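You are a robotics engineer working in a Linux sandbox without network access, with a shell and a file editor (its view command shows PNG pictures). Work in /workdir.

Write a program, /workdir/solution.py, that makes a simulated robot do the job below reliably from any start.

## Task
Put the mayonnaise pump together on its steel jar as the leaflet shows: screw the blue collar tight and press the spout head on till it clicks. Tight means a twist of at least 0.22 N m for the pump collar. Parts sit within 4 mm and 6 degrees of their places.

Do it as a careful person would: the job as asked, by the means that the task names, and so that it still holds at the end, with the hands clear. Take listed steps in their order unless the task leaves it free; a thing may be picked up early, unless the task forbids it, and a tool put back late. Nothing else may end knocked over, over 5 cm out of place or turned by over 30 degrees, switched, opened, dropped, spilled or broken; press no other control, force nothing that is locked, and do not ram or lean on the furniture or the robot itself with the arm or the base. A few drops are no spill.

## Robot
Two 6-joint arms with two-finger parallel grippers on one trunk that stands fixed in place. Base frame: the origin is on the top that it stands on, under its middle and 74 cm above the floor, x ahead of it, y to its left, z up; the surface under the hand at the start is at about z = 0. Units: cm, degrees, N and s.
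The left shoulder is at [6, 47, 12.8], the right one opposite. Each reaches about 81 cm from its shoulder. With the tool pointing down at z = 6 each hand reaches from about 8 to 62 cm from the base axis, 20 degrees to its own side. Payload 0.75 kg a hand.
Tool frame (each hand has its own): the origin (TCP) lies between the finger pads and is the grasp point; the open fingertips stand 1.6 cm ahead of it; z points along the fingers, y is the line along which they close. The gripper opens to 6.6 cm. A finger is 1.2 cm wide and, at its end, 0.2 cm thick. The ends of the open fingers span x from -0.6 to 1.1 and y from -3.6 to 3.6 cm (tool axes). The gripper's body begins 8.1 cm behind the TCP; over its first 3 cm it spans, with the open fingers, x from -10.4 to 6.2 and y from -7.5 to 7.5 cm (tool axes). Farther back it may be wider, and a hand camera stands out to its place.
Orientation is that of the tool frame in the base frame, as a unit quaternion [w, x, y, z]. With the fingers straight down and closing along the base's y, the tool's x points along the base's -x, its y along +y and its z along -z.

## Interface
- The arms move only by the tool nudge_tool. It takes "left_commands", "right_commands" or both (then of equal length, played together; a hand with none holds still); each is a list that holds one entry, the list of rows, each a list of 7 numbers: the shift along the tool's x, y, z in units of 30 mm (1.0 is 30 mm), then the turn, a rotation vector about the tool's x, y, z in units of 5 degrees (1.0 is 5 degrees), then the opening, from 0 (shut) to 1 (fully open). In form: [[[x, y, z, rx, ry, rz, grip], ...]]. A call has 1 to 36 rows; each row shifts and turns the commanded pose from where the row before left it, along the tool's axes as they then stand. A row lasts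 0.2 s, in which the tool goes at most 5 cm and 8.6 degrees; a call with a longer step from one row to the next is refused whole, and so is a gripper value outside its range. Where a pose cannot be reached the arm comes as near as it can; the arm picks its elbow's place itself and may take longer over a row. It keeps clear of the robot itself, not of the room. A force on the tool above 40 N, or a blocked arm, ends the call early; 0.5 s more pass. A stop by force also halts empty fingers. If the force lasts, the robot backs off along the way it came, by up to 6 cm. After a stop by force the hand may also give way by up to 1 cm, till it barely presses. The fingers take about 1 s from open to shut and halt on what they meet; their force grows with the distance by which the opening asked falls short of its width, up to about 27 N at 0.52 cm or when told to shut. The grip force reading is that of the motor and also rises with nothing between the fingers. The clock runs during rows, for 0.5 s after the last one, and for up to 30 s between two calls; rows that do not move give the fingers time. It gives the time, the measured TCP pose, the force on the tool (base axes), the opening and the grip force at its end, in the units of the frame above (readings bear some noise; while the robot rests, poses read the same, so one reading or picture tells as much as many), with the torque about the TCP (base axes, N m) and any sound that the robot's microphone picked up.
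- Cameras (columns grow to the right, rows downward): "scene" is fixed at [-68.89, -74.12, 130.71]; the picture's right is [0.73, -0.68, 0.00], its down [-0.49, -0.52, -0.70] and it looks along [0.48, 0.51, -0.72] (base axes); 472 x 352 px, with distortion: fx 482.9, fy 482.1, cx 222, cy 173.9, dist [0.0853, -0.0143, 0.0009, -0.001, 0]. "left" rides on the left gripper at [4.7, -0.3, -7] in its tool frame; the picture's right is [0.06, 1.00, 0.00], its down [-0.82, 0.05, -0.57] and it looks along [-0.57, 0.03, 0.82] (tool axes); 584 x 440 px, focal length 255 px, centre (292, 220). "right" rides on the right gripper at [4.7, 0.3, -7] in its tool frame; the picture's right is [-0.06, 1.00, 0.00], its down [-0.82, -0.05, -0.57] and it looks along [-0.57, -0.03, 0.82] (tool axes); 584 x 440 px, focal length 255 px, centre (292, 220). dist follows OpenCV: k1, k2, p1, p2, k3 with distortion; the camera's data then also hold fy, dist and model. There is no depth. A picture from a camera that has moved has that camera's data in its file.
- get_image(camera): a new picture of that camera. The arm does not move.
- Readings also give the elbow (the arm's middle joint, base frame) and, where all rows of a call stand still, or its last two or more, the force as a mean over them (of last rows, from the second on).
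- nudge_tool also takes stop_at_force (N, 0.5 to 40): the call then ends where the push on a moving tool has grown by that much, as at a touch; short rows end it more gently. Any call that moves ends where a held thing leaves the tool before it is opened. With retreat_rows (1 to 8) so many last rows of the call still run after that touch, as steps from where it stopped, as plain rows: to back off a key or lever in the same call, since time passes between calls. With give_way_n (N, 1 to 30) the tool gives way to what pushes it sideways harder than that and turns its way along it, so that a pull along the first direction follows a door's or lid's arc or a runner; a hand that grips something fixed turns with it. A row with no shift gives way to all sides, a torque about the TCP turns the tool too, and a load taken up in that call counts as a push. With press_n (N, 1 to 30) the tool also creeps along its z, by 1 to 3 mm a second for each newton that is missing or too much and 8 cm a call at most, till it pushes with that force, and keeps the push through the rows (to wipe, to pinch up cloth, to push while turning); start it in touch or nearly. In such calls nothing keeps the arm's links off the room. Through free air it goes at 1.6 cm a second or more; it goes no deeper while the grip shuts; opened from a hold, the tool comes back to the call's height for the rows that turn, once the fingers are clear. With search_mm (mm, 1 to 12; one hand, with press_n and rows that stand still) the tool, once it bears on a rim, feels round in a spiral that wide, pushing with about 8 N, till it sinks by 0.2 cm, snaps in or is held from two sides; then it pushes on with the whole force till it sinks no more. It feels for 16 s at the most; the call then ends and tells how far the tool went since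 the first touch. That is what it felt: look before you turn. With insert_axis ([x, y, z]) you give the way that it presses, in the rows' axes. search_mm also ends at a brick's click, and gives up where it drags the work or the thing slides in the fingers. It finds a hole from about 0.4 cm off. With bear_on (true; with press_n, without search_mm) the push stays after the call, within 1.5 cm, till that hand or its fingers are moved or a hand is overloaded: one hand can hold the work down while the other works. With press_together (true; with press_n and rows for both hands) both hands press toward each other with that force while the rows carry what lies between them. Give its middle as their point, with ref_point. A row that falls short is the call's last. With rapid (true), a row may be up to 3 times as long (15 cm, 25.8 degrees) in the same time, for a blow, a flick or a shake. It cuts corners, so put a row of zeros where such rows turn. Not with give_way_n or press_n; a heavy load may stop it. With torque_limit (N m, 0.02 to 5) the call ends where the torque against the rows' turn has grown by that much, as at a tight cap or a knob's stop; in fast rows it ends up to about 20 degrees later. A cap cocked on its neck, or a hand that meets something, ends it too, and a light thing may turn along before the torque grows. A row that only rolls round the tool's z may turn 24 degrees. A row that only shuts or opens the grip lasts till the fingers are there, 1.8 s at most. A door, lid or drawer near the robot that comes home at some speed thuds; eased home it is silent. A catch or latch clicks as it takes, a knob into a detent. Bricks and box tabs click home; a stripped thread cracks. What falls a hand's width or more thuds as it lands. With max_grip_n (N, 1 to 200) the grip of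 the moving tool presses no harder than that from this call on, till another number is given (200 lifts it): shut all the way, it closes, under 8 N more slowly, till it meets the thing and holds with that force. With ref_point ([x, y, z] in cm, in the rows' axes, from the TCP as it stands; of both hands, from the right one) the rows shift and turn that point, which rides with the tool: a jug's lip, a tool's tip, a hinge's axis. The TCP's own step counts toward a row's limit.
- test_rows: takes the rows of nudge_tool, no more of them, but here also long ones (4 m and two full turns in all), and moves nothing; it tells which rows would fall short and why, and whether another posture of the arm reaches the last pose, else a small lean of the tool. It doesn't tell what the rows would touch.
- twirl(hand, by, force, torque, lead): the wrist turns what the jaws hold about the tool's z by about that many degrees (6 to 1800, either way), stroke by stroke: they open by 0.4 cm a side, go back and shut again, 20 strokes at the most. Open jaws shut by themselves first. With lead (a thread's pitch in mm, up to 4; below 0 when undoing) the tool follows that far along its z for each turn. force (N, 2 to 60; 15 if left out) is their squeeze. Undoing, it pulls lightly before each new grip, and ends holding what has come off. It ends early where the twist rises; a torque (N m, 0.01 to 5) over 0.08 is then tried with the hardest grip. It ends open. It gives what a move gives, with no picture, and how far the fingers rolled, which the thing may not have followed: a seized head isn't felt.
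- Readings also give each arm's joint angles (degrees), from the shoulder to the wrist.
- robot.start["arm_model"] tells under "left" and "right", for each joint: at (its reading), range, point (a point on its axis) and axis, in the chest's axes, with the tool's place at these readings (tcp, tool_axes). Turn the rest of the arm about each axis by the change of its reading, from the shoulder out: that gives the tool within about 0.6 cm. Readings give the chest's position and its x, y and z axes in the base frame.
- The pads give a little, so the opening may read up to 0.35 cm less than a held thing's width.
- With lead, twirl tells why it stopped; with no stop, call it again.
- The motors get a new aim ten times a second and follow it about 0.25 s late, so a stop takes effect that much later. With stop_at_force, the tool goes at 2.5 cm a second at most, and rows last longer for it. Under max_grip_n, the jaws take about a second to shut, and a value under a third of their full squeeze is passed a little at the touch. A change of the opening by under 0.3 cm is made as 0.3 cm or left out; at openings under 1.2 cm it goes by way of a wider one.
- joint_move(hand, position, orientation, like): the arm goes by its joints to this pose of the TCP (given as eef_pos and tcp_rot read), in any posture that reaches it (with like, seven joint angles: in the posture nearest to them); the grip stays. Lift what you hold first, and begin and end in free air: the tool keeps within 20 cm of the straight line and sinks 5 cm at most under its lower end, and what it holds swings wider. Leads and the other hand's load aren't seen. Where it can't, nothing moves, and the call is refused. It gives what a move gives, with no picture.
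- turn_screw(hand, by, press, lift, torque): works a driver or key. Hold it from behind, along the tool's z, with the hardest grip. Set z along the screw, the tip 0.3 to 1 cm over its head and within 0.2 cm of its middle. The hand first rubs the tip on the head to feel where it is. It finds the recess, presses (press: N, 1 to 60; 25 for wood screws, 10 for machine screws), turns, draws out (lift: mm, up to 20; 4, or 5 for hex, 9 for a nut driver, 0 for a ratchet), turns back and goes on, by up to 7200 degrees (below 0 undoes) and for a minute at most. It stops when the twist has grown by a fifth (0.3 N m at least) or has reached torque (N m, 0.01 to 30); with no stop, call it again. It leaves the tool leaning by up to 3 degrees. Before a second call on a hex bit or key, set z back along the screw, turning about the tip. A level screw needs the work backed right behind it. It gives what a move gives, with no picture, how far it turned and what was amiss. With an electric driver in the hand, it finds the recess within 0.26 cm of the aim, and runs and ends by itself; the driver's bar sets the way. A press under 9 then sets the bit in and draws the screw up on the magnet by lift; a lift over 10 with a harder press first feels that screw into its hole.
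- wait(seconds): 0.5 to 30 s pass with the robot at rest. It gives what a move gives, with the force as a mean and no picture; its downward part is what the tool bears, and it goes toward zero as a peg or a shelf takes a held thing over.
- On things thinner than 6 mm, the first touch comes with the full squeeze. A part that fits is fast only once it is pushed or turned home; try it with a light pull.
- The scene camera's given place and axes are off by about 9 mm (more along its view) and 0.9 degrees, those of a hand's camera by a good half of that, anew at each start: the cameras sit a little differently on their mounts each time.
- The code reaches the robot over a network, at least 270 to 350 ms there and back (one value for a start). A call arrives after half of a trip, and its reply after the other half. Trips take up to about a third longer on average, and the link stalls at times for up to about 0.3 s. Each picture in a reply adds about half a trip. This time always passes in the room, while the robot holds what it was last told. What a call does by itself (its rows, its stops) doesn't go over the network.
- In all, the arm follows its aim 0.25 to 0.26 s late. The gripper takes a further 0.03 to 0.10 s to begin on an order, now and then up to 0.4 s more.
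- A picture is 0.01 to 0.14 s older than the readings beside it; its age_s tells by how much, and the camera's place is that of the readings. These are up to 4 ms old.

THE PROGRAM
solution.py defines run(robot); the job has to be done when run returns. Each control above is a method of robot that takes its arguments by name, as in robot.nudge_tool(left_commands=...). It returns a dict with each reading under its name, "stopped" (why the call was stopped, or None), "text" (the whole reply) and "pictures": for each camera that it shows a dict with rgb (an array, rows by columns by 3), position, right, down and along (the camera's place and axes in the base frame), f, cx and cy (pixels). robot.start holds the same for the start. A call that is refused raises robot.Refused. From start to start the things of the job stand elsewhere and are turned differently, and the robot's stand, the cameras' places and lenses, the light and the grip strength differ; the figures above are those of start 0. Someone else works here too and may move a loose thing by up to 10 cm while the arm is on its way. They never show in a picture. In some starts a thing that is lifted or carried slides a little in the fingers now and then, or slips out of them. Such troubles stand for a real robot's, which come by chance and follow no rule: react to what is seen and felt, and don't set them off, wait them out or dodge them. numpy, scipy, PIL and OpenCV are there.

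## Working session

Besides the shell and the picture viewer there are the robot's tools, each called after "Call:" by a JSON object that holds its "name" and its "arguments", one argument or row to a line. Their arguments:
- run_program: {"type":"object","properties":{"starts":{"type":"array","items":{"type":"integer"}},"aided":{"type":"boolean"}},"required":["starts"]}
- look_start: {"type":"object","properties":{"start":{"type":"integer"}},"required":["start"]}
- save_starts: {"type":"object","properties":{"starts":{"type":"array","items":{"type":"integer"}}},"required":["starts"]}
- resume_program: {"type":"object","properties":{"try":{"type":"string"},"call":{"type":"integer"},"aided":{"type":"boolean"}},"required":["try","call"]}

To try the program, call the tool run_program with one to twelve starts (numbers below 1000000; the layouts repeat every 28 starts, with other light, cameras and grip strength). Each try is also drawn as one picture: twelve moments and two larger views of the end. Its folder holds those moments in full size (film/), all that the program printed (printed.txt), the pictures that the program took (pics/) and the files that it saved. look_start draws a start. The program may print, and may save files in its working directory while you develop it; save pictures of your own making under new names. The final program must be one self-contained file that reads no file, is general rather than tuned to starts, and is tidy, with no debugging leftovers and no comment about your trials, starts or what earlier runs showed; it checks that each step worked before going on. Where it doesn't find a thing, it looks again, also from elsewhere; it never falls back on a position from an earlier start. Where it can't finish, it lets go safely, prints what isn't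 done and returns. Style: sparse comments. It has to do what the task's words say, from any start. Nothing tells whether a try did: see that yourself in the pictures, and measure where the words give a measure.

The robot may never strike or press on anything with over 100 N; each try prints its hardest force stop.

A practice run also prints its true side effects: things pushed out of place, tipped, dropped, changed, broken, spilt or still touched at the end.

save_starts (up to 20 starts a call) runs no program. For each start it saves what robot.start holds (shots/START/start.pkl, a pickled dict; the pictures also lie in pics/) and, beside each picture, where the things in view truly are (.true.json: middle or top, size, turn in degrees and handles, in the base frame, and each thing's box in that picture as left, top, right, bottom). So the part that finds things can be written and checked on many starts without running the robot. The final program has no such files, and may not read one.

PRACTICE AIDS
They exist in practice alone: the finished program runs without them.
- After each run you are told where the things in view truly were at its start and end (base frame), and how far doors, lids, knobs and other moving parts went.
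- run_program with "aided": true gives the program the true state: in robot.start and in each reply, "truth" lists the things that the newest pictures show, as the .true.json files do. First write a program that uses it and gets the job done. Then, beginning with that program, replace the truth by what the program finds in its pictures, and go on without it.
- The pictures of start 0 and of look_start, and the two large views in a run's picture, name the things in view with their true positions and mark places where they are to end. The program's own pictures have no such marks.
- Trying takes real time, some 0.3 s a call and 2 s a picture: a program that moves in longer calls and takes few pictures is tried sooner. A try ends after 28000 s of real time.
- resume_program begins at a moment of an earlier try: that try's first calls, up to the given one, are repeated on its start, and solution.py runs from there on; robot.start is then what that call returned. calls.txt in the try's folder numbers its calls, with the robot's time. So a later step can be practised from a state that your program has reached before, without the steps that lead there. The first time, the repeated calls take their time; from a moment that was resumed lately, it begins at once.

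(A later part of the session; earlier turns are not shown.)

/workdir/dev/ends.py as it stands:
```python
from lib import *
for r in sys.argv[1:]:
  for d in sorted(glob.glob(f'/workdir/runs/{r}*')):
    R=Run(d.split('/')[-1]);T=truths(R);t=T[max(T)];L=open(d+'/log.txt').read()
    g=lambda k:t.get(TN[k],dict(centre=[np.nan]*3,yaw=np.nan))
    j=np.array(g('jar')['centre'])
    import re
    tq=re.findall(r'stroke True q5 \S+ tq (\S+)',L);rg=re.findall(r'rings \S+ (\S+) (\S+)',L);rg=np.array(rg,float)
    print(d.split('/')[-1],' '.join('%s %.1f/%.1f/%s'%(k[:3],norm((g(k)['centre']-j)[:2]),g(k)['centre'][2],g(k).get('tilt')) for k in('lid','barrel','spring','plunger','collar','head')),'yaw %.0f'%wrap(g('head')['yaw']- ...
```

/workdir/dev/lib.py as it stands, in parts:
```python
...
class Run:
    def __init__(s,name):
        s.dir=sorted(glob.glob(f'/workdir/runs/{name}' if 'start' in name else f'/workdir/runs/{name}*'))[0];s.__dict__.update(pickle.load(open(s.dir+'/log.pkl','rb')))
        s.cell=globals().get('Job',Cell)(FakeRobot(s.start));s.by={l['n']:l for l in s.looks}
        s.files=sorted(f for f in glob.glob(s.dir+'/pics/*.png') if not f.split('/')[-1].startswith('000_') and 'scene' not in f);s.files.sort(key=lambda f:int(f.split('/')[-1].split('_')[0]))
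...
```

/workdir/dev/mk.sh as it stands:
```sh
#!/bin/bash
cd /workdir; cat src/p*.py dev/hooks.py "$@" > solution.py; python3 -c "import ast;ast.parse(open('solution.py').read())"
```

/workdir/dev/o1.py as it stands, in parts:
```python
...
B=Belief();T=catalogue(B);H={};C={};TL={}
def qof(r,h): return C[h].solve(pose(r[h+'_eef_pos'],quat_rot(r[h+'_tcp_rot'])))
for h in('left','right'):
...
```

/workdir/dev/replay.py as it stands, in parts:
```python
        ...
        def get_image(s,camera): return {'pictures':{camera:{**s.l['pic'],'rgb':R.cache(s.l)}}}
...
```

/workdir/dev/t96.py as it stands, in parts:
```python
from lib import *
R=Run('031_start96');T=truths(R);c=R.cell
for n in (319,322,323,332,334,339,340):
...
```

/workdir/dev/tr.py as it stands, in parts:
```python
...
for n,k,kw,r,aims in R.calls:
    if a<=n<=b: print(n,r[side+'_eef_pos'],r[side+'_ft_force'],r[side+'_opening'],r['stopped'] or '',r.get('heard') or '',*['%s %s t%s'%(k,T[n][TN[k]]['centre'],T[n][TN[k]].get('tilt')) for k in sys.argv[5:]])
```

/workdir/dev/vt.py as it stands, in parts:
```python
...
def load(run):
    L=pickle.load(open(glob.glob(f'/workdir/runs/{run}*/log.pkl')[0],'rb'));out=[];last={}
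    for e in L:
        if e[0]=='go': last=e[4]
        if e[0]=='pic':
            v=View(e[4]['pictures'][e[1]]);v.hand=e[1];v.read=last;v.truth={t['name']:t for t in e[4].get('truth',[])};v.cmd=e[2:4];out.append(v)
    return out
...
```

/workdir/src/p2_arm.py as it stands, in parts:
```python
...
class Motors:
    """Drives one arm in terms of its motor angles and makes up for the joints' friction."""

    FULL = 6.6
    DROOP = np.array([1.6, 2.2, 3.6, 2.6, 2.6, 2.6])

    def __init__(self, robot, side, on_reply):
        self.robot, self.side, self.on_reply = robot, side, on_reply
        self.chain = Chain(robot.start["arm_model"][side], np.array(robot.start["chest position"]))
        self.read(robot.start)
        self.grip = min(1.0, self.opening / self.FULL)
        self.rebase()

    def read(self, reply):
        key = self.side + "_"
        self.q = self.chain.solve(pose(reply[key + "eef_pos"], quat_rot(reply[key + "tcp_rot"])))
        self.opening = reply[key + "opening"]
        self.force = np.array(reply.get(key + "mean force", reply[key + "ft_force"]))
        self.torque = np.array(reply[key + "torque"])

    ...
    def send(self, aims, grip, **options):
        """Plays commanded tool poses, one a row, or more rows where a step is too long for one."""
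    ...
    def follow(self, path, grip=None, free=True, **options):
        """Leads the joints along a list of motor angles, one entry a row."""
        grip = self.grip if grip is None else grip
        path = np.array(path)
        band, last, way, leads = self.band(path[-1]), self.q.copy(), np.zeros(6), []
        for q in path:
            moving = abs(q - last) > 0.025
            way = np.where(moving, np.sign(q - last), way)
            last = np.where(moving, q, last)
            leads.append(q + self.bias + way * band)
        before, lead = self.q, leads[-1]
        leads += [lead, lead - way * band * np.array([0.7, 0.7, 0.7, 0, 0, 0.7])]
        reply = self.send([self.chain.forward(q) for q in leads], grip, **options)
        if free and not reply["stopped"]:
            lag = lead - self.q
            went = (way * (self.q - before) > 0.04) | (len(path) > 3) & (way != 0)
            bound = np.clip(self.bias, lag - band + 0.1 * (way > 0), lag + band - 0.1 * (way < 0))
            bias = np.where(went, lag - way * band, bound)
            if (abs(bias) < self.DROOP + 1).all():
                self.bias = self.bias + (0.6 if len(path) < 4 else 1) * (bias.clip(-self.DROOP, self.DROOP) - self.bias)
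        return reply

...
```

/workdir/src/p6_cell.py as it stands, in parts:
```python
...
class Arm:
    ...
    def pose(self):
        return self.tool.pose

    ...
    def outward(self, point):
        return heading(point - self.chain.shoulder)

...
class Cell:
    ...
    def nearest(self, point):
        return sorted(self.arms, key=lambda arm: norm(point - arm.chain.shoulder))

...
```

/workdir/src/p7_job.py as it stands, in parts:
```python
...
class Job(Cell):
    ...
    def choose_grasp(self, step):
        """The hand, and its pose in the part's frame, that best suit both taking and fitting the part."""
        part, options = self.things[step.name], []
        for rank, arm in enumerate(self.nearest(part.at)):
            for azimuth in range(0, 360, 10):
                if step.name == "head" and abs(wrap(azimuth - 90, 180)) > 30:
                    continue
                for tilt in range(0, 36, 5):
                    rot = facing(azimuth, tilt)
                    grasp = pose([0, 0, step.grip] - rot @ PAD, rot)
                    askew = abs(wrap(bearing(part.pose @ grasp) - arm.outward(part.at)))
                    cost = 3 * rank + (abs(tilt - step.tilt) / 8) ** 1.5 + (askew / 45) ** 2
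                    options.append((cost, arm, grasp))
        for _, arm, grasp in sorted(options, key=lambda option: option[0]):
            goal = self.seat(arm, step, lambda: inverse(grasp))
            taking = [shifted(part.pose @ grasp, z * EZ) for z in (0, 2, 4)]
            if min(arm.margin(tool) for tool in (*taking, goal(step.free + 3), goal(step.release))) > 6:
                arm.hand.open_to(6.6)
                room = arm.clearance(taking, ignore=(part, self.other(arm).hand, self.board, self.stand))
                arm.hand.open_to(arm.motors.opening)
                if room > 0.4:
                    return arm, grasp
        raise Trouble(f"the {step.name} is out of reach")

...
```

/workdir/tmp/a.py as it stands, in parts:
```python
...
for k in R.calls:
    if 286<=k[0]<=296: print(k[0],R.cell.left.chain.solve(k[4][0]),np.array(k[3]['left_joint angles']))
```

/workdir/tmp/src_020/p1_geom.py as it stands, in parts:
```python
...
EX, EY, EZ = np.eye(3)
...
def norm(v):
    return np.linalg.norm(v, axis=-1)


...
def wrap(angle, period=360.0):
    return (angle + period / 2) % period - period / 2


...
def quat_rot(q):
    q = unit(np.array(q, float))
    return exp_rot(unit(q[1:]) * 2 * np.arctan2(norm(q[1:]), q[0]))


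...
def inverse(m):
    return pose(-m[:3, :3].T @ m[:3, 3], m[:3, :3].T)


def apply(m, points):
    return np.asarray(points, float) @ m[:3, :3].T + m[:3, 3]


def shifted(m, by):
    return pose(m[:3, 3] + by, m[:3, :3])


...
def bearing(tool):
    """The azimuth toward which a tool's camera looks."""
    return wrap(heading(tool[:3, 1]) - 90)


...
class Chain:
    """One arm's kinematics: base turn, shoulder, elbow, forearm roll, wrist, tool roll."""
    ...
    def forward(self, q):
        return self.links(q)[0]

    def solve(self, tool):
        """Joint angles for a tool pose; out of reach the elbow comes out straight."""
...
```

```bash
cd /workdir/dev && cat > stale.py <<'E'
from lib import *
allv=[]
for d in sorted(glob.glob('/workdir/runs/02[78]_*')+glob.glob('/workdir/runs/031_*')):
    D=pickle.load(open(d+'/log.pkl','rb'));calls={x[0]:x[3] for x in D['calls']};rows=[]
    for l in D['looks']:
        if l['side']=='scene': continue
        k=max(n for n in calls if n<l['n']);r=calls[k];s=l['side']
        P=pose(r[s+'_eef_pos'],quat_rot(r[s+'_tcp_rot']));rows.append((l['n'],s=='left',*apply(inverse(P),l['pic']['position'])))
    rows=np.array(rows)
    for s in (0,1):
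        x=rows[rows[:,1]==s];e=norm(x[:,2:]-np.median(x[:,2:],0));allv+=list(e)
        for n,v in zip(x[:,0],e):
            if v>.1: print(d[-11:],int(n),'%.2f'%v,end='; ')
print(len(allv),np.percentile(allv,[50,90,99,99.9]))
R=Run('031_start96')
for n,k,kw,r,aims in R.calls:
    if 335<=n<=341: print(n,r['clock'],r['left_joint angles'],aims[0][:3,3],r['text'][:200].replace('\n',' '))
print(R.looks[3]['pic'].keys())
E
python3 stale.py; grep -n "get_image" -r ../runs/031_start96/calls.txt | head -2
```

```text
027_start80 135 0.11; 027_start80 266 0.14; 027_start80 295 0.11; 027_start80 314 0.10; 027_start80 8 0.17; 027_start80 342 0.15; 027_start80 345 0.16; 027_start80 347 0.13; 027_start80 349 0.13; 027_start80 352 0.15; 027_start81 255 0.13; 027_start81 257 0.15; 027_start81 269 0.16; 027_start81 281 0.15; 027_start81 293 0.18; 027_start81 6 0.14; 027_start81 8 0.18; 027_start81 78 0.11; 027_start81 309 0.15; 027_start81 315 0.16; 027_start81 317 0.13; 027_start81 319 0.11; 027_start81 322 0.19; 027_start81 325 0.18; 027_start81 343 0.16; 027_start82 19 0.10; 027_start82 6 0.11; 027_start82 8 0.16; 027_start82 146 0.24; 027_start82 268 0.25; 027_start82 270 0.19; 027_start82 284 0.27; 027_start82 296 0.28; 027_start82 308 0.28; 027_start82 328 0.13; 027_start82 330 0.12; 027_start82 335 0.13; 027_start82 354 0.13; 027_start83 274 0.12; 027_start83 276 0.11; 027_start83 309 0.11; 027_start83 323 0.11; 027_start83 6 0.13; 027_start83 8 0.21; 027_start83 343 0.15; 027_start83 347 0.13; 027_start83 353 0.11; 027_start83 355 0.10; 027_start83 361 0.11; 027_start84 6 0.14; 027_start84 8 0.15; 027_start84 277 0.32; 027_start84 279 0.33; 027_start84 296 0.30; 027_start84 311 0.32; 027_start84 327 0.29; 027_start84 352 0.13; 027_start84 358 0.11; 027_start85 6 0.13; 027_start85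 8 0.14; 027_start85 145 0.15; 027_start85 177 0.17; 027_start85 258 0.31; 027_start85 260 0.28; 027_start85 272 0.31; 027_start85 286 0.32; 027_start85 304 0.30; 027_start86 4 0.14; 027_start86 6 0.11; 027_start86 8 0.24; 027_start86 39 0.12; 027_start86 163 0.10; 027_start86 218 0.10; 027_start86 263 0.39; 027_start86 265 0.41; 027_start86 279 0.39; 027_start86 297 0.39; 027_start86 309 0.40; 027_start86 323 0.11; 027_start86 325 0.13; 027_start86 331 0.18; 027_start86 333 0.14; 027_start86 335 0.16; 027_start87 6 0.15; 027_start87 8 0.18; 027_start87 243 0.11; 027_start87 278 0.29; 027_start87 280 0.30; 027_start87 299 0.30; 027_start87 314 0.31; 027_start87 327 0.32; 027_start87 359 0.10; 027_start87 362 0.12; 027_start87 364 0.14; 027_start87 367 0.11; 027_start87 370 0.14; 027_start87 387 0.12; 027_start88 289 0.14; 027_start88 291 0.14; 027_start88 307 0.13; 027_start88 321 0.16; 027_start88 333 0.13; 027_start88 4 0.11; 027_start88 6 0.12; 027_start88 8 0.20; 027_start88 30 0.12; 027_start88 34 0.12; 027_start88 56 0.16; 027_start88 72 0.17; 027_start88 77 0.13; 027_start88 95 0.12; 027_start88 355 0.15; 027_start88 359 0.15; 027_start88 362 0.14; 027_start88 364 0.15; 027_start88 367 0.29; 027_start88 370 0.24; 027_start88 387 0.29; 027_start89 273 0.11; 027_start89 314 0.11; 027_start89 4 0.13; 027_start89 8 0.19; 027_start89 63 0.17; 027_start89 79 0.11; 027_start89 334 0.11; 027_start89 339 0.12; 027_start89 341 0.11; 027_start89 344 0.15; 027_start89 347 0.15; 027_start89 370 0.17; 027_start90 256 0.13; 027_start90 258 0.12; 027_start90 272 0.15; 027_start90 287 0.12; 027_start90 4 0.12; 027_start90 6 0.15; 027_start90 8 0.24; 027_start90 39 0.12; 027_start90 319 0.14; 027_start90 325 0.20; 027_start90 330 0.17; 027_start90 332 0.19; 027_start90 335 0.15; 027_start90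 338 0.13; 027_start90 351 0.15; 027_start91 8 0.18; 28_start100 6 0.17; 28_start100 8 0.15; 28_start100 53 0.13; 28_start100 58 0.15; 28_start100 70 0.12; 28_start100 183 0.10; 28_start100 274 0.33; 28_start100 276 0.36; 28_start100 288 0.34; 28_start100 301 0.34; 28_start100 313 0.33; 28_start100 334 0.14; 28_start100 338 0.13; 28_start100 340 0.12; 28_start100 342 0.12; 28_start100 345 0.24; 28_start100 348 0.23; 28_start100 370 0.24; 28_start101 272 0.13; 28_start101 274 0.10; 28_start101 287 0.12; 28_start101 303 0.13; 28_start101 315 0.12; 28_start101 4 0.13; 28_start101 6 0.12; 28_start101 8 0.25; 28_start101 33 0.11; 28_start101 139 0.10; 28_start101 175 0.12; 28_start101 178 0.12; 28_start101 211 0.11; 28_start101 214 0.10; 28_start101 230 0.11; 28_start101 235 0.13; 28_start101 239 0.11; 28_start101 284 0.12; 28_start101 300 0.12; 28_start101 312 0.13; 28_start101 326 0.13; 28_start101 331 0.20; 28_start101 334 0.21; 28_start101 336 0.19; 28_start101 338 0.20; 28_start101 341 0.21; 28_start101 344 0.19; 28_start101 358 0.19; 28_start102 6 0.14; 28_start102 8 0.24; 28_start102 34 0.10; 28_start102 149 0.15; 28_start102 181 0.13; 28_start102 228 0.10; 28_start102 260 0.40; 28_start102 262 0.39; 28_start102 277 0.38; 28_start102 289 0.41; 28_start102 301 0.42; 28_start102 320 0.14; 28_start102 322 0.14; 28_start102 324 0.15; 28_start102 326 0.18; 28_start102 329 0.14; 28_start102 332 0.17; 28_start102 346 0.21; 028_start91 304 0.11; 028_start91 329 0.10; 028_start91 8 0.17; 028_start91 59 0.10; 028_start91 344 0.14; 028_start91 351 0.13; 028_start91 353 0.13; 028_start91 355 0.13; 028_start92 19 0.11; 028_start92 268 0.16; 028_start92 270 0.17; 028_start92 285 0.15; 028_start92 297 0.14; 028_start92 309 0.14; 028_start92 4 0.13; 028_start92 6 0.14; 028_start92 8 0.24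; 028_start92 39 0.11; 028_start92 222 0.12; 028_start92 282 0.12; 028_start92 294 0.12; 028_start92 324 0.10; 028_start92 329 0.21; 028_start92 336 0.19; 028_start92 339 0.15; 028_start92 341 0.20; 028_start92 344 0.13; 028_start92 347 0.13; 028_start92 363 0.13; 028_start93 4 0.11; 028_start93 8 0.26; 028_start93 12 0.11; 028_start93 30 0.11; 028_start93 34 0.15; 028_start93 150 0.17; 028_start93 152 0.12; 028_start93 188 0.12; 028_start93 275 0.46; 028_start93 277 0.45; 028_start93 295 0.49; 028_start93 307 0.45; 028_start93 322 0.44; 028_start93 343 0.28; 028_start93 346 0.28; 028_start93 348 0.26; 028_start93 350 0.28; 028_start93 353 0.32; 028_start93 356 0.30; 028_start93 373 0.31; 028_start94 28 0.10; 028_start94 273 0.11; 028_start94 301 0.10; 028_start94 315 0.11; 028_start94 8 0.17; 028_start94 40 0.13; 028_start94 330 0.13; 028_start94 338 0.11; 028_start94 352 0.10; 028_start94 355 0.13; 028_start94 364 0.12; 028_start94 381 0.10; 028_start95 258 0.10; 028_start95 260 0.10; 028_start95 272 0.11; 028_start95 308 0.13; 028_start95 4 0.11; 028_start95 6 0.16; 028_start95 8 0.22; 028_start95 34 0.11; 028_start95 42 0.12; 028_start95 47 0.11; 028_start95 52 0.16; 028_start95 57 0.18; 028_start95 68 0.12; 028_start95 269 0.14; 028_start95 288 0.14; 028_start95 305 0.14; 028_start95 326 0.13; 028_start95 331 0.20; 028_start95 335 0.16; 028_start95 339 0.17; 028_start95 341 0.20; 028_start95 344 0.22; 028_start95 347 0.19; 028_start95 360 0.22; 028_start96 287 0.11; 028_start96 6 0.12; 028_start96 8 0.17; 028_start96 357 0.15; 028_start96 362 0.14; 028_start96 364 0.14; 028_start96 366 0.17; 028_start96 369 0.13; 028_start96 372 0.12; 028_start97 6 0.13; 028_start97 8 0.17; 028_start97 246 0.34; 028_start97 248 0.32; 028_start97 262 0.31; 028_start97 274 0.35; 028_start97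 288 0.32; 028_start97 304 0.11; 028_start97 313 0.10; 028_start97 315 0.12; 028_start98 6 0.11; 028_start98 8 0.16; 028_start98 39 0.11; 028_start98 59 0.12; 028_start98 128 0.11; 028_start98 181 0.12; 028_start98 269 0.33; 028_start98 271 0.33; 028_start98 289 0.35; 028_start98 304 0.34; 028_start98 319 0.33; 028_start98 336 0.11; 028_start98 339 0.12; 028_start98 341 0.10; 028_start98 346 0.23; 028_start98 349 0.22; 028_start98 367 0.24; 028_start99 8 0.14; 028_start99 148 0.12; 028_start99 267 0.27; 028_start99 269 0.28; 028_start99 284 0.25; 028_start99 298 0.26; 028_start99 314 0.30; 028_start99 331 0.11; 028_start99 341 0.12; 028_start99 349 0.11; 028_start99 351 0.12; 028_start99 354 0.14; 028_start99 357 0.12; 028_start99 370 0.17; 31_start101 340 0.13; 31_start101 342 0.13; 31_start101 357 0.10; 31_start101 369 0.11; 31_start101 386 0.12; 31_start101 4 0.12; 31_start101 6 0.12; 31_start101 8 0.26; 31_start101 30 0.10; 31_start101 33 0.10; 31_start101 103 0.11; 31_start101 114 0.17; 31_start101 210 0.11; 31_start101 221 0.16; 31_start101 226 0.10; 31_start101 274 0.12; 31_start101 279 0.14; 31_start101 283 0.10; 31_start101 366 0.10; 31_start101 383 0.10; 31_start101 402 0.10; 31_start101 407 0.23; 31_start101 413 0.20; 31_start101 415 0.19; 31_start101 417 0.18; 31_start101 420 0.26; 31_start101 436 0.20; 31_start101 439 0.16; 31_start101 453 0.16; 031_start92 155 0.13; 031_start92 370 0.14; 031_start92 372 0.13; 031_start92 387 0.15; 031_start92 400 0.17; 031_start92 412 0.14; 031_start92 4 0.14; 031_start92 6 0.16; 031_start92 8 0.23; 031_start92 102 0.10; 031_start92 208 0.19; 031_start92 210 0.11; 031_start92 306 0.35; 031_start92 312 0.37; 031_start92 316 0.35; 031_start92 318 0.36; 031_start92 431 0.17; 031_start92 434 0.18; 031_start92 440 0.19; 031_start92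 442 0.19; 031_start92 457 0.17; 031_start92 464 0.15; 031_start92 470 0.20; 031_start92 472 0.18; 031_start92 487 0.20; 031_start92 493 0.18; 031_start92 495 0.17; 031_start92 497 0.20; 031_start92 500 0.12; 031_start94 6 0.12; 031_start94 8 0.21; 031_start94 40 0.11; 031_start94 167 0.13; 031_start95 193 0.11; 031_start95 368 0.12; 031_start95 370 0.11; 031_start95 385 0.12; 031_start95 399 0.10; 031_start95 413 0.12; 031_start95 4 0.10; 031_start95 6 0.11; 031_start95 8 0.19; 031_start95 54 0.12; 031_start95 58 0.10; 031_start95 61 0.13; 031_start95 77 0.11; 031_start95 82 0.12; 031_start95 108 0.10; 031_start95 119 0.11; 031_start95 212 0.12; 031_start95 219 0.16; 031_start95 233 0.10; 031_start95 382 0.10; 031_start95 396 0.10; 031_start95 430 0.11; 031_start95 435 0.15; 031_start95 439 0.15; 031_start95 445 0.16; 031_start95 447 0.14; 031_start95 450 0.16; 031_start95 468 0.22; 031_start95 471 0.18; 031_start95 484 0.21; 031_start96 6 0.13; 031_start96 8 0.16; 031_start96 134 0.10; 031_start96 339 0.66; 031_start97 8 0.16; 031_start97 329 0.33; 031_start97 352 0.32; 031_start97 354 0.33; 031_start97 370 0.34; 031_start97 386 0.28; 031_start97 401 0.33; 031_start97 417 0.15; 031_start97 426 0.12; 031_start97 428 0.12; 031_start98 6 0.12; 031_start98 8 0.14; 031_start98 75 0.13; 031_start98 80 0.11; 031_start98 92 0.11; 031_start98 121 0.14; 031_start98 146 0.13; 031_start98 149 0.13; 031_start98 170 0.14; 031_start98 241 0.11; 031_start98 257 0.10; 031_start98 260 0.10; 031_start98 368 0.34; 031_start98 370 0.34; 031_start98 386 0.36; 031_start98 400 0.35; 031_start98 417 0.32; 031_start98 436 0.15; 031_start98 446 0.11; 031_start98 448 0.13; 031_start98 450 0.12; 031_start98 453 0.22; 031_start98 469 0.16; 031_start98 472 0.19; 031_start98 485 0.24; 3189 [0.04 0.12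 0.33 0.45]
335 754.0 [57.7, -24.1, 0.0, 108.0, 0.4, 93.8, 5.1] [18.77 26.64 25.96] clock: 754.0 left_eef_pos: [18.6, 26.79, 25.81] left_tcp_rot: [0.015, 0.443, 0.896, -0.013] left_ft_force: [-0.3, -0.9, -0.2] left_torque: [-0.02, -0.01, 0.06] left_opening: 4.77 left_gripper_force: 2
336 758.1 [57.7, -24.1, 0.0, 108.0, 0.4, 93.9, 5.1] [18.77 26.64 25.96] clock: 758.1 left_eef_pos: [18.6, 26.8, 25.82] left_tcp_rot: [0.015, 0.443, 0.896, -0.013] left_ft_force: [-0.6, -0.8, 0.8] left_torque: [0.0, 0.01, 0.08] left_opening: 4.77 left_gripper_force: 24.9 l
337 764.3 [81.1, 41.2, 0.0, 30.1, 0.6, 98.4, 1.2] [14.29 -8.58 22.8 ] clock: 764.3 left_eef_pos: [14.48, -8.61, 21.42] left_tcp_rot: [0.065, 0.641, 0.762, -0.064] left_ft_force: [-0.3, -0.1, -0.9] left_torque: [-0.03, -0.1, -0.03] left_opening: 4.77 left_gripper_force: 
338 766.1 [81.9, 39.4, 0.0, 30.0, 0.6, 99.0, 2.1] [13.56 -8.25 24.83] clock: 766.1 left_eef_pos: [13.66, -8.22, 23.16] left_tcp_rot: [0.072, 0.639, 0.763, -0.071] left_ft_force: [-0.5, 7.8, -5.0] left_torque: [-0.12, -0.1, -0.03] left_opening: 4.77 left_gripper_force: 2
341 770.4 [81.9, 38.7, 0.0, 21.9, 0.4, 107.6, 2.5] [13.33 -6.12 28.45] clock: 770.4 left_eef_pos: [13.41, -6.13, 27.64] left_tcp_rot: [0.075, 0.636, 0.765, -0.071] left_ft_force: [-1.6, 15.8, -6.9] left_torque: [-0.06, 0.06, -0.05] left_opening: 4.77 left_gripper_force: 
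dict_keys(['position', 'right', 'down', 'along', 'f', 'cx', 'cy', 'age_s'])
4:4 12.1 s get_image
6:6 20.8 s get_image
```

```bash
cd /workdir/dev && cat > stale.py <<'E'
from lib import *
ch=None;rows=[]
for d in sorted(glob.glob('/workdir/runs/02[5678]_*')+glob.glob('/workdir/runs/03[01]_*')):
    D=pickle.load(open(d+'/log.pkl','rb'))
    for k,s in enumerate(('left','right')):
        ch=Chain(D['start']['arm_model'][s],np.array(D['start']['chest position']));last=None
        for n,_,kw,r,aims in D['calls']:
            a=ch.solve(aims[k])[2];q=r[s+'_joint angles'][3]
            if last is not None and abs(a-last[0])>1e-6 and min(a,q)<36: rows.append((a,q,last[1],n,int(d.split('start')[1]),int(d.split('/')[-1][:3])))
            last=a,q
rows=np.array(rows);print(len(rows))
for lo,hi in ((10,22),(22,26),(26,30),(30,33),(33,36)):
    x=rows[(rows[:,0]>=lo)&(rows[:,0]<hi)]
    if len(x): print(lo,hi,len(x),np.percentile(x[:,1]-x[:,0],[0,10,50,90,100]))
print(rows[np.argsort(rows[:,0]-rows[:,1])[:8]])
E
python3 stale.py; cat > /workdir/solution.py <<'E'
def run(robot):
    r=robot.get_image(camera='left');print([k for k in r], r['text'][:300])
E
```

```text
118
10 22 2 [2.59 2.74 3.36 3.98 4.13]
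22 26 14 [-3.72 -2.08 -0.89  3.12  4.06]
26 30 32 [-3.76 -2.12  0.24  1.8   3.51]
30 33 21 [-1.82 -0.87  0.33  1.14  2.33]
33 36 39 [-1.48 -1.01  0.04  1.47  1.65]
[[ 11.97  16.1   39.9  362.    77.    26.  ]
 [ 23.74  27.8   30.7  511.    96.    30.  ]
 [ 25.83  29.6   39.8  369.    49.    25.  ]
 [ 27.19  30.7  105.4  510.    96.    30.  ]
 [ 12.71  15.3   36.7  536.    96.    30.  ]
 [ 30.77  33.1   47.6  423.    49.    25.  ]
 [ 29.21  31.3   31.3  524.    96.    30.  ]
 [ 28.06  30.    30.1  338.    96.    31.  ]]
```

Call:
{"name": "run_program", "arguments": {
  "starts": [0],
  "aided": true
}}

```text
start 0: the program ran to its end; ended at 1 s after 1 calls; force stops 0; side effects: none; picture: runs/032_start0/film.png
truly, at the start (base frame, cm): pump jar middle [16.1, 3.6, 5.2], turned -104.0 degrees; pump lid middle [19.3, 27.8, 2.5], turned -93.0 degrees; pump barrel middle [20.0, -23.0, 6.5], turned -90.0 degrees; pump spring middle [20.0, -17.0, 3.3], turned -90.0 degrees; pump plunger middle [13.5, -23.0, 3.8], turned -90.0 degrees; pump collar middle [9.4, 28.4, 1.9], turned -93.0 degrees; spout head middle [15.4, 17.5, 1.9], turned -93.0 degrees; mayonnaise pump leaflet middle [43.8, 0.6, 13.3], turned -99.0 degrees; draining stand middle [17.0, -20.0, 2.7], turned -90.0 degrees; draining board middle [16.1, 24.5, 0.4], turned -93.0 degrees
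truly, at the end (base frame, cm): pump jar middle [16.1, 3.6, 5.2], turned -104.0 degrees; pump lid middle [19.3, 27.8, 2.5], turned -93.0 degrees; pump barrel middle [20.0, -23.0, 6.5], turned -90.0 degrees; pump spring middle [20.0, -17.0, 3.3], turned -90.0 degrees; pump plunger middle [13.5, -23.0, 3.8], turned -90.0 degrees; pump collar middle [9.4, 28.4, 1.9], turned -93.0 degrees; spout head middle [15.4, 17.5, 1.9], turned -93.0 degrees; mayonnaise pump leaflet middle [43.8, 0.6, 13.3], turned -99.0 degrees; draining stand middle [17.0, -20.0, 2.7], turned -90.0 degrees; draining board middle [16.1, 24.5, 0.4], turned -93.0 degrees
['stopped', 'text', 'taken', 'truth', 'pictures'] taken
```

```bash
cd /workdir && python3 - <<'E'
def edit(p,pairs):
    s=open(p).read()
    for a,b in pairs:
        assert s.count(a)==1,(a,s.count(a));s=s.replace(a,b)
    open(p,'w').write(s)
edit('src/p2_arm.py',[
("""        reply = self.send([self.chain.forward(q) for q in leads], grip, **options)
""","""        reply = self.send([self.chain.forward(q) for q in leads], grip, **options)
        if self.q[2] < self.STRETCHED:
            self.on_reply(self.robot.wait(seconds=1))
"""),
("    FULL = 6.6\n","    FULL = 6.6\n    STRETCHED = 35  # below this elbow angle the arm settles late\n"),
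])
edit('src/p7_job.py',[
("""        part, options = self.things[step.name], []
        for rank, arm in enumerate(self.nearest(part.at)):
""","""        part, options = self.things[step.name], []
        for rank, arm in enumerate(self.nearest(part.at)):
            skin = arm.hand.skin()
"""),
("""                    askew = abs(wrap(bearing(part.pose @ grasp) - arm.outward(part.at)))
""","""                    if part.parent is None:
                        grasp = shifted(grasp, max(0, 0.25 - apply(grasp, skin)[:, 2].min()) * EZ)
                    askew = abs(wrap(bearing(part.pose @ grasp) - arm.outward(part.at)))
"""),
])
E
dev/mk.sh dev/full.py && echo ok
```

```text
ok
```

Call:
{"name": "run_program", "arguments": {
  "starts": [103,104,105,106,107,108,109,110,111,112,113,114],
  "aided": true
}}

```text
start 103: the program ran to its end; ended at 797 s after 379 calls; force stops 0; side effects: none; picture: runs/033_start103/film.png
truly, at the start (base frame, cm): pump jar middle [13.6, -1.3, 5.2], turned -80.0 degrees; pump lid middle [13.8, 23.3, 2.5], turned -93.0 degrees; pump barrel middle [15.0, -28.0, 6.5], turned -90.0 degrees; valve ball middle [8.5, -22.0, 2.4], turned -90.0 degrees; pump spring middle [15.0, -22.0, 3.3], turned -90.0 degrees; pump plunger middle [8.5, -28.0, 3.8], turned -90.0 degrees; pump collar middle [3.8, 23.8, 1.9], turned -93.0 degrees; spout head middle [9.9, 13.0, 1.9], turned -93.0 degrees; green t-shirt middle [34.2, -72.8, 4.4], its own corners (two of the hem, then the upper outer ends) [[24.7, -73.7, 0.5], [35.2, -70.8, 0.2], [26.1, -85.7, 1.2], [27.2, -66.8, 0.1]], the middle of its top edge [45.3, -76.0, 0.5], 12% lying open; draining stand middle [12.0, -25.0, 2.7], turned -90.0 degrees
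truly, at the end (base frame, cm): pump jar middle [13.6, -1.2, 5.2], turned -81.0 degrees; pump lid middle [13.7, -1.1, 11.2], turned -81.0 degrees; pump plunger middle [13.7, -1.0, 15.3], turned -60.0 degrees; pump collar middle [13.7, -1.1, 13.0], turned -87.0 degrees; spout head middle [10.4, -1.5, 18.1], turned -81.0 degrees; draining stand middle [11.9, -25.0, 2.7], turned -90.0 degrees; draining board middle [10.6, 19.9, 0.4], turned -93.0 degrees; mayonnaise pump leaflet middle [39.9, -2.4, 13.3], turned -109.0 degrees

start 104: the program ran to its end; ended at 830 s after 383 calls; force stops 0; side effects: none; picture: runs/033_start104/film.png
truly, at the start (base frame, cm): pump jar middle [12.6, -5.6, 5.2], turned -105.0 degrees; pump lid middle [14.7, 24.5, 2.5], turned -90.0 degrees; pump barrel middle [15.0, -28.0, 6.5], turned -90.0 degrees; valve ball middle [8.5, -22.0, 2.4], turned -90.0 degrees; pump spring middle [15.0, -22.0, 3.3], turned -90.0 degrees; pump plunger middle [8.5, -28.0, 3.8], turned -90.0 degrees; pump collar middle [4.7, 24.5, 1.9], turned -90.0 degrees; spout head middle [11.4, 14.0, 1.9], turned -90.0 degrees; draining stand middle [12.0, -25.0, 2.7], turned -90.0 degrees; mayonnaise pump leaflet middle [36.1, -2.2, 13.3], turned -89.0 degrees; draining board middle [11.7, 21.0, 0.4], turned -90.0 degrees
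truly, at the end (base frame, cm): pump jar middle [12.6, -5.6, 5.2], turned -105.0 degrees; pump lid middle [12.7, -5.6, 11.2], turned -106.0 degrees; pump plunger middle [12.7, -5.6, 15.3], turned -59.0 degrees; pump collar middle [12.7, -5.6, 13.0], turned -95.0 degrees; spout head middle [9.5, -4.7, 18.1], turned -106.0 degrees; draining stand middle [11.9, -25.0, 2.7], turned -90.0 degrees; draining board middle [11.7, 21.0, 0.4], turned -90.0 degrees; mayonnaise pump leaflet middle [36.1, -2.2, 13.3], turned -89.0 degrees

start 105: the program ran to its end; ended at 784 s after 376 calls; force stops 0; side effects: none; picture: runs/033_start105/film.png
truly, at the start (base frame, cm): pump jar middle [13.9, -8.0, 5.2], turned -115.0 degrees; pump lid middle [14.0, 24.5, 2.5], turned -87.0 degrees; pump barrel middle [14.1, -28.0, 6.5], turned -90.0 degrees; valve ball middle [7.6, -22.1, 2.4], turned -90.0 degrees; pump spring middle [14.1, -22.0, 3.3], turned -90.0 degrees; pump plunger middle [7.6, -28.1, 3.8], turned -90.0 degrees; pump collar middle [4.0, 24.0, 1.9], turned -87.0 degrees; spout head middle [11.2, 13.9, 1.9], turned -87.0 degrees; draining stand middle [11.1, -25.0, 2.7], turned -90.0 degrees; mayonnaise pump leaflet middle [39.6, -4.2, 13.3], turned -100.0 degrees
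truly, at the end (base frame, cm): pump jar middle [13.9, -8.0, 5.2], turned -114.0 degrees; pump lid middle [13.9, -8.0, 11.2], turned -115.0 degrees; pump plunger middle [13.9, -7.9, 15.3], turned -65.0 degrees; pump collar middle [13.9, -8.0, 13.0], turned -110.0 degrees; spout head middle [10.9, -6.5, 18.1], turned -116.0 degrees; draining stand middle [11.1, -25.1, 2.7], turned -90.0 degrees; draining board middle [11.2, 20.9, 0.4], turned -87.0 degrees; mayonnaise pump leaflet middle [39.6, -4.2, 13.3], turned -100.0 degrees
the collar is not where it was; trying again
[207] found collar [11.04 21.71  0.79] yaw 0.0 lean 0.0

start 106: the program ran to its end; ended at 868 s after 437 calls; force stops 0; side effects: none; picture: runs/033_start106/film.png
truly, at the start (base frame, cm): pump jar middle [18.8, 5.2, 5.2], turned -96.0 degrees; pump lid middle [18.7, 30.1, 2.5], turned -77.0 degrees; pump barrel middle [18.7, -23.0, 6.5], turned -89.0 degrees; valve ball middle [12.2, -17.1, 2.4], turned -89.0 degrees; pump spring middle [18.7, -17.0, 3.3], turned -89.0 degrees; pump plunger middle [12.2, -23.1, 3.8], turned -89.0 degrees; pump collar middle [9.0, 27.9, 1.9], turned -77.0 degrees; spout head middle [17.8, 19.1, 1.9], turned -77.0 degrees; mayonnaise pump leaflet middle [45.3, -5.8, 13.3], turned -97.0 degrees; draining stand middle [15.7, -20.0, 2.7], turned -89.0 degrees; draining board middle [16.6, 26.0, 0.4], turned -77.0 degrees
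truly, at the end (base frame, cm): pump jar middle [18.9, 5.1, 5.2], turned -98.0 degrees; pump lid middle [19.0, 5.1, 11.2], turned -98.0 degrees; pump plunger middle [19.0, 5.0, 15.3], turned -81.0 degrees; pump collar middle [19.0, 5.1, 13.0], turned -82.0 degrees; spout head middle [15.7, 5.5, 18.1], turned -98.0 degrees; draining board middle [16.6, 26.0, 0.4], turned -77.0 degrees; draining stand middle [15.7, -20.1, 2.7], turned -89.0 degrees; mayonnaise pump leaflet middle [45.3, -5.8, 13.3], turned -97.0 degrees
the lid slipped out of the fingers; trying again
[55] found lid [19.16 30.94  0.8 ] yaw 11.5 lean 0.0
the lid is not where it was; trying again
[65] found lid [18.79 27.92  0.8 ] yaw 10.5 lean 0.0

start 107: the program ran to its end; ended at 768 s after 362 calls; force stops 0; side effects: none; picture: runs/033_start107/film.png
truly, at the start (base frame, cm): pump jar middle [16.4, 5.4, 5.2], turned -96.0 degrees; pump lid middle [19.7, 27.3, 2.5], turned -91.0 degrees; pump barrel middle [20.0, -23.0, 6.5], turned -90.0 degrees; valve ball middle [13.5, -17.0, 2.4], turned -90.0 degrees; pump spring middle [20.0, -17.0, 3.3], turned -90.0 degrees; pump plunger middle [13.5, -23.0, 3.8], turned -90.0 degrees; pump collar middle [9.7, 27.4, 1.9], turned -91.0 degrees; spout head middle [16.2, 16.8, 1.9], turned -91.0 degrees; mayonnaise pump leaflet middle [42.3, 4.7, 13.3], turned -92.0 degrees; draining stand middle [17.0, -20.0, 2.7], turned -90.0 degrees; draining board middle [16.7, 23.8, 0.4], turned -91.0 degrees
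truly, at the end (base frame, cm): pump jar middle [16.5, 5.4, 5.2], turned -95.0 degrees; pump lid middle [16.5, 5.3, 11.2], turned -96.0 degrees; pump plunger middle [16.5, 5.4, 15.3], turned -82.0 degrees; pump collar middle [16.5, 5.3, 13.0], turned -98.0 degrees; spout head middle [13.1, 5.8, 18.1], turned -97.0 degrees; draining stand middle [17.0, -20.0, 2.7], turned -90.0 degrees; draining board middle [16.7, 23.8, 0.4], turned -91.0 degrees; mayonnaise pump leaflet middle [42.3, 4.7, 13.3], turned -92.0 degrees

start 108: the program ran to its end; ended at 852 s after 398 calls; force stops 0; side effects: none; picture: runs/033_start108/film.png
truly, at the start (base frame, cm): pump jar middle [13.5, -3.1, 5.2], turned -103.0 degrees; pump lid middle [14.4, 25.7, 2.5], turned -83.0 degrees; pump barrel middle [15.0, -28.0, 6.5], turned -90.0 degrees; valve ball middle [8.5, -22.0, 2.4], turned -90.0 degrees; pump spring middle [15.0, -22.0, 3.3], turned -90.0 degrees; pump plunger middle [8.5, -28.0, 3.8], turned -90.0 degrees; pump collar middle [4.5, 24.5, 1.9], turned -83.0 degrees; spout head middle [12.3, 14.9, 1.9], turned -83.0 degrees; green t-shirt middle [34.2, -72.7, 4.4], its own corners (two of the hem, then the upper outer ends) [[24.7, -73.7, 0.5], [35.2, -70.8, 0.2], [26.2, -85.7, 1.2], [27.2, -66.7, 0.1]], the middle of its top edge [45.3, -76.0, 0.5], 12% lying open; draining stand middle [12.0, -25.0, 2.7], turned -90.0 degrees; draining board middle [11.8, 21.8, 0.4], turned -83.0 degrees
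truly, at the end (base frame, cm): pump jar middle [13.4, -3.0, 5.2], turned -105.0 degrees; pump lid middle [13.5, -2.9, 11.2], turned -105.0 degrees; pump plunger middle [13.6, -3.0, 15.3], turned -55.0 degrees; pump collar middle [13.5, -2.9, 13.0], turned -87.0 degrees; spout head middle [10.3, -2.1, 18.1], turned -105.0 degrees; draining stand middle [11.9, -25.1, 2.7], turned -90.0 degrees; draining board middle [11.8, 21.8, 0.4], turned -83.0 degrees; mayonnaise pump leaflet middle [36.5, 1.9, 13.3], turned -92.0 degrees
the barrel slipped out of the fingers; trying again

start 109: the program ran to its end; ended at 823 s after 379 calls; force stops 0; side effects: none; picture: runs/033_start109/film.png
truly, at the start (base frame, cm): pump jar middle [16.6, -2.5, 5.2], turned -79.0 degrees; pump lid middle [19.0, 27.2, 2.5], turned -92.0 degrees; pump barrel middle [20.0, -23.0, 6.5], turned -90.0 degrees; valve ball middle [13.5, -17.0, 2.4], turned -90.0 degrees; pump spring middle [20.0, -17.0, 3.3], turned -90.0 degrees; pump plunger middle [13.5, -23.0, 3.8], turned -90.0 degrees; pump collar middle [9.0, 27.5, 1.9], turned -92.0 degrees; spout head middle [15.2, 16.8, 1.9], turned -92.0 degrees; mayonnaise pump leaflet middle [44.5, 9.6, 13.3], turned -97.0 degrees; draining stand middle [17.0, -20.0, 2.7], turned -90.0 degrees; draining board middle [15.8, 23.8, 0.4], turned -92.0 degrees
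truly, at the end (base frame, cm): pump jar middle [16.5, -2.4, 5.2], turned -80.0 degrees; pump lid middle [16.5, -2.4, 11.2], turned -80.0 degrees; pump plunger middle [16.4, -2.4, 15.3], turned -81.0 degrees; pump collar middle [16.5, -2.4, 13.0], turned -102.0 degrees; spout head middle [12.9, -3.0, 18.0], turned -80.0 degrees; draining stand middle [17.0, -20.0, 2.7], turned -90.0 degrees; draining board middle [15.8, 23.8, 0.4], turned -92.0 degrees; mayonnaise pump leaflet middle [44.5, 9.6, 13.3], turned -97.0 degrees

start 110: the program ran to its end; ended at 790 s after 384 calls; force stops 0; side effects: none; picture: runs/033_start110/film.png
truly, at the start (base frame, cm): pump jar middle [18.1, 0.0, 5.2], turned -77.0 degrees; pump lid middle [19.3, 27.8, 2.5], turned -95.0 degrees; pump barrel middle [20.0, -23.0, 6.5], turned -90.0 degrees; valve ball middle [13.5, -17.0, 2.4], turned -90.0 degrees; pump spring middle [20.0, -17.0, 3.3], turned -90.0 degrees; pump plunger middle [13.5, -23.0, 3.8], turned -90.0 degrees; pump collar middle [9.4, 28.8, 1.9], turned -95.0 degrees; spout head middle [15.0, 17.7, 1.9], turned -95.0 degrees; mayonnaise pump leaflet middle [40.3, -4.3, 13.3], turned -95.0 degrees; draining stand middle [17.0, -20.0, 2.7], turned -90.0 degrees; draining board middle [16.0, 24.6, 0.4], turned -95.0 degrees
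truly, at the end (base frame, cm): pump jar middle [18.1, 0.0, 5.2], turned -77.0 degrees; pump lid middle [18.2, 0.0, 11.2], turned -78.0 degrees; pump plunger middle [18.2, 0.0, 15.3], turned -86.0 degrees; pump collar middle [18.2, 0.0, 13.0], turned -130.0 degrees; spout head middle [14.9, -0.7, 18.1], turned -78.0 degrees; draining board middle [16.0, 24.6, 0.4], turned -95.0 degrees; draining stand middle [17.0, -20.1, 2.7], turned -90.0 degrees; mayonnaise pump leaflet middle [40.3, -4.3, 13.3], turned -95.0 degrees
the collar is not where it was; trying again
[221] found collar [19.08 27.4   0.79] yaw -0.0 lean 0.0

start 111: the program ran to its end; ended at 849 s after 409 calls; force stops 0; side effects: none; picture: runs/033_start111/film.png
truly, at the start (base frame, cm): pump jar middle [14.0, -3.5, 5.2], turned -103.0 degrees; pump lid middle [14.9, 23.8, 2.5], turned -88.0 degrees; pump barrel middle [15.0, -28.0, 6.5], turned -90.0 degrees; valve ball middle [8.5, -22.0, 2.4], turned -90.0 degrees; pump spring middle [15.0, -22.0, 3.3], turned -90.0 degrees; pump plunger middle [8.5, -28.0, 3.8], turned -90.0 degrees; pump collar middle [4.9, 23.4, 1.9], turned -88.0 degrees; spout head middle [11.8, 13.2, 1.9], turned -88.0 degrees; draining stand middle [12.0, -25.0, 2.7], turned -90.0 degrees; mayonnaise pump leaflet middle [42.4, -3.7, 13.3], turned -94.0 degrees
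truly, at the end (base frame, cm): pump jar middle [14.0, -3.5, 5.2], turned -103.0 degrees; pump lid middle [13.9, -3.7, 11.2], turned -103.0 degrees; pump plunger middle [13.9, -3.7, 15.3], turned -63.0 degrees; pump collar middle [13.9, -3.7, 13.0], turned -89.0 degrees; spout head middle [10.6, -2.8, 18.2], turned -105.0 degrees; draining stand middle [12.0, -25.1, 2.7], turned -90.0 degrees; draining board middle [12.0, 20.2, 0.4], turned -88.0 degrees; mayonnaise pump leaflet middle [42.4, -3.7, 13.3], turned -94.0 degrees
the lid does not sit in its place; trying again

start 112: the program ran to its end; ended at 754 s after 364 calls; force stops 0; side effects: none; picture: runs/033_start112/film.png
truly, at the start (base frame, cm): pump jar middle [16.1, 3.6, 5.2], turned -104.0 degrees; pump lid middle [19.3, 27.8, 2.5], turned -93.0 degrees; pump barrel middle [20.0, -23.0, 6.5], turned -90.0 degrees; valve ball middle [13.5, -17.0, 2.4], turned -90.0 degrees; pump spring middle [20.0, -17.0, 3.3], turned -90.0 degrees; pump plunger middle [13.5, -23.0, 3.8], turned -90.0 degrees; pump collar middle [9.4, 28.4, 1.9], turned -93.0 degrees; spout head middle [15.4, 17.5, 1.9], turned -93.0 degrees; mayonnaise pump leaflet middle [43.8, 0.6, 13.3], turned -99.0 degrees; draining stand middle [17.0, -20.0, 2.7], turned -90.0 degrees; draining board middle [16.1, 24.5, 0.4], turned -93.0 degrees
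truly, at the end (base frame, cm): pump jar middle [16.1, 3.6, 5.2], turned -104.0 degrees; pump lid middle [16.1, 3.6, 11.2], turned -105.0 degrees; pump plunger middle [16.0, 3.5, 15.3], turned -83.0 degrees; pump collar middle [16.1, 3.6, 13.0], turned -105.0 degrees; spout head middle [12.8, 4.4, 18.1], turned -105.0 degrees; draining board middle [16.1, 24.5, 0.4], turned -93.0 degrees; draining stand middle [17.0, -20.0, 2.7], turned -90.0 degrees; mayonnaise pump leaflet middle [43.8, 0.6, 13.3], turned -99.0 degrees

start 113: the program ran to its end; ended at 776 s after 365 calls; force stops 0; side effects: none; picture: runs/033_start113/film.png
truly, at the start (base frame, cm): pump jar middle [18.3, 0.7, 5.2], turned -123.0 degrees; pump lid middle [19.8, 27.8, 2.5], turned -99.0 degrees; pump barrel middle [20.0, -23.0, 6.5], turned -90.0 degrees; valve ball middle [13.5, -17.0, 2.4], turned -90.0 degrees; pump spring middle [20.0, -17.0, 3.3], turned -90.0 degrees; pump plunger middle [13.5, -23.0, 3.8], turned -90.0 degrees; pump collar middle [10.0, 29.4, 1.9], turned -99.0 degrees; spout head middle [14.9, 18.0, 1.9], turned -99.0 degrees; mayonnaise pump leaflet middle [43.9, -4.3, 13.3], turned -99.0 degrees; draining stand middle [17.0, -20.0, 2.7], turned -90.0 degrees; draining board middle [16.3, 24.8, 0.4], turned -99.0 degrees
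truly, at the end (base frame, cm): pump jar middle [18.3, 0.7, 5.2], turned -123.0 degrees; pump lid middle [18.2, 0.6, 11.2], turned -123.0 degrees; pump plunger middle [18.2, 0.6, 15.3], turned -82.0 degrees; pump collar middle [18.2, 0.6, 13.0], turned -103.0 degrees; spout head middle [15.4, 2.4, 18.1], turned -123.0 degrees; draining board middle [16.3, 24.8, 0.4], turned -99.0 degrees; draining stand middle [17.1, -20.0, 2.7], turned -90.0 degrees; mayonnaise pump leaflet middle [43.9, -4.3, 13.3], turned -99.0 degrees

start 114: the program ran to its end; ended at 749 s after 364 calls; force stops 0; side effects: none; picture: runs/033_start114/film.png
truly, at the start (base frame, cm): pump jar middle [16.1, 2.6, 5.2], turned -115.0 degrees; pump lid middle [19.6, 27.3, 2.5], turned -91.0 degrees; pump barrel middle [20.0, -23.0, 6.5], turned -90.0 degrees; valve ball middle [13.5, -17.0, 2.4], turned -90.0 degrees; pump spring middle [20.0, -17.0, 3.3], turned -90.0 degrees; pump plunger middle [13.5, -23.0, 3.8], turned -90.0 degrees; pump collar middle [9.6, 27.4, 1.9], turned -91.0 degrees; spout head middle [16.1, 16.9, 1.9], turned -91.0 degrees; mayonnaise pump leaflet middle [41.7, 3.9, 13.3], turned -97.0 degrees; draining stand middle [17.0, -20.0, 2.7], turned -90.0 degrees; draining board middle [16.5, 23.8, 0.4], turned -91.0 degrees
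truly, at the end (base frame, cm): pump jar middle [16.1, 2.6, 5.2], turned -115.0 degrees; pump lid middle [16.0, 2.6, 11.2], turned -114.0 degrees; pump plunger middle [16.0, 2.6, 15.3], turned -75.0 degrees; pump collar middle [16.0, 2.6, 13.0], turned -100.0 degrees; spout head middle [13.0, 4.0, 18.2], turned -114.0 degrees; draining board middle [16.5, 23.8, 0.4], turned -91.0 degrees; draining stand middle [16.9, -20.0, 2.7], turned -90.0 degrees; mayonnaise pump leaflet middle [41.7, 3.9, 13.3], turned -97.0 degrees
```

```bash
cd /workdir/dev && python3 ends.py 033 | cut -c5-; sed -n '/== lid 0/,/== lid 1/p' ../runs/033_start111/log.txt | tail -9 | cut -c1-170; sed -n '/== barrel 0/,/== barrel 1/p' ../runs/033_start108/log.txt | cut -c1-150; grep "inspected head" ../runs/033_start109/log.txt
```

```text
start103 lid 0.1/11.2/0 bar 0.2/8.1/0 spr 0.2/9.8/0 plu 0.2/15.3/0 col 0.1/13.0/0 hea 3.2/18.1/2 yaw 0 tq ['0.54'] ball 1.8 spr 3.6 2
start104 lid 0.1/11.2/0 bar 0.1/8.1/0 spr 0.1/9.8/0 plu 0.1/15.3/0 col 0.1/13.0/0 hea 3.2/18.1/1 yaw -1 tq ['0.50'] ball 1.7 spr 2.9 2
start105 lid 0.0/11.2/0 bar 0.1/8.1/0 spr 0.1/9.8/0 plu 0.1/15.3/0 col 0.0/13.0/0 hea 3.4/18.1/1 yaw -2 tq ['0.48'] ball 1.8 spr 2.8 2
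start106 lid 0.1/11.2/0 bar 0.1/8.1/0 spr 0.2/9.8/0 plu 0.1/15.3/0 col 0.1/13.0/0 hea 3.2/18.1/0 yaw 0 tq ['0.53'] ball 3.2 spr 3.1 2
start107 lid 0.1/11.2/0 bar 0.0/8.1/0 spr 0.1/9.8/0 plu 0.0/15.3/0 col 0.1/13.0/0 hea 3.4/18.1/2 yaw -2 tq ['0.53'] ball 2.5 spr 2.8 2
start108 lid 0.1/11.2/0 bar 0.2/8.1/0 spr 0.2/9.8/0 plu 0.2/15.3/0 col 0.1/13.0/0 hea 3.2/18.1/1 yaw 0 tq ['0.60'] ball 2.0 spr 4.2 2
start109 lid 0.0/11.2/0 bar 0.0/8.1/0 spr 0.1/9.8/0 plu 0.1/15.3/3 col 0.0/13.0/0 hea 3.6/18.0/3 yaw 0 tq ['0.54'] ball 1.8 spr 2.5 2
start110 lid 0.1/11.2/0 bar 0.1/8.1/0 spr 0.2/9.8/0 plu 0.1/15.3/0 col 0.1/13.0/0 hea 3.3/18.1/1 yaw -1 tq ['0.60'] ball 2.3 spr 3.6 2
start111 lid 0.2/11.2/0 bar 0.1/8.1/0 spr 0.1/9.8/0 plu 0.2/15.3/0 col 0.2/13.0/0 hea 3.5/18.2/1 yaw -2 tq ['0.55'] ball 1.9 spr 2.8 2
start112 lid 0.0/11.2/0 bar 0.1/8.1/0 spr 0.1/9.8/0 plu 0.1/15.3/0 col 0.0/13.0/0 hea 3.4/18.1/1 yaw -1 tq ['0.58'] ball 2.9 spr 2.8 2
start113 lid 0.1/11.2/0 bar 0.2/8.1/0 spr 0.3/9.8/0 plu 0.1/15.3/0 col 0.1/13.0/0 hea 3.4/18.1/0 yaw 0 tq ['0.50'] ball 2.4 spr 2.9 2
start114 lid 0.1/11.2/0 bar 0.1/8.1/0 spr 0.0/9.8/0 plu 0.1/15.3/0 col 0.1/13.0/0 hea 3.4/18.2/1 yaw 1 tq ['0.49'] ball 3.9 spr 3.4 2
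[64] look right right hand 0.95/95 stand 1.00/25 jar 0.93/40 lid 0.94/51
[66] look left stand 0.89/16 board 0.00/0 jar 0.00/0 jar 0.00/0 lid 0.97/71
[67] look right right hand 0.94/94 stand 1.00/25 jar 1.00/41 lid 0.93/51
[71] lined [ 0.02  0.01 10.6 ] lean 0.1 yaw 0.1 in hand [0.25 0.   0.77] [-0.26 -0.   -0.97]
[75] lowered lid True [-0.17 -0.1   9.84] lean 0.7 yaw -0.1 F [ 2.3 -4.6  8.1]
[80] look left left hand 0.93/93 stand 0.77/50 board 0.00/0 jar 0.00/0 jar 0.00/0 lid 0.60/61 lid 1.00/100
[81] look right right hand 0.95/95 stand 1.00/25 jar 0.00/0 jar 0.00/0 lid 0.91/83
[81] SETBACK the lid does not sit in its place
[81] == lid 1 t=213
[75] == barrel 0 t=209
[75] grasp right az 69 tilt 20 barrel [ 14.72 -28.28   0.78] yaw -90.7 lean 0.0
[77] look right right hand 0.91/91 stand 1.00/34 barrel 0.95/105
[84] look right right hand 0.90/90 stand 0.97/36 barrel 0.78/90 barrel 0.92/108
[90] look right stand 0.97/34 barrel 0.95/90
[91] STOPPED stopped in row 9 (right hand): the held thing left the tool; the commanded pose is now the measured one
[92] SETBACK the barrel slipped out of the fingers
[92] == barrel 1 t=241
[376] inspected head [-0.02  0.2   7.61] lean 1.1 yaw -0.4
```

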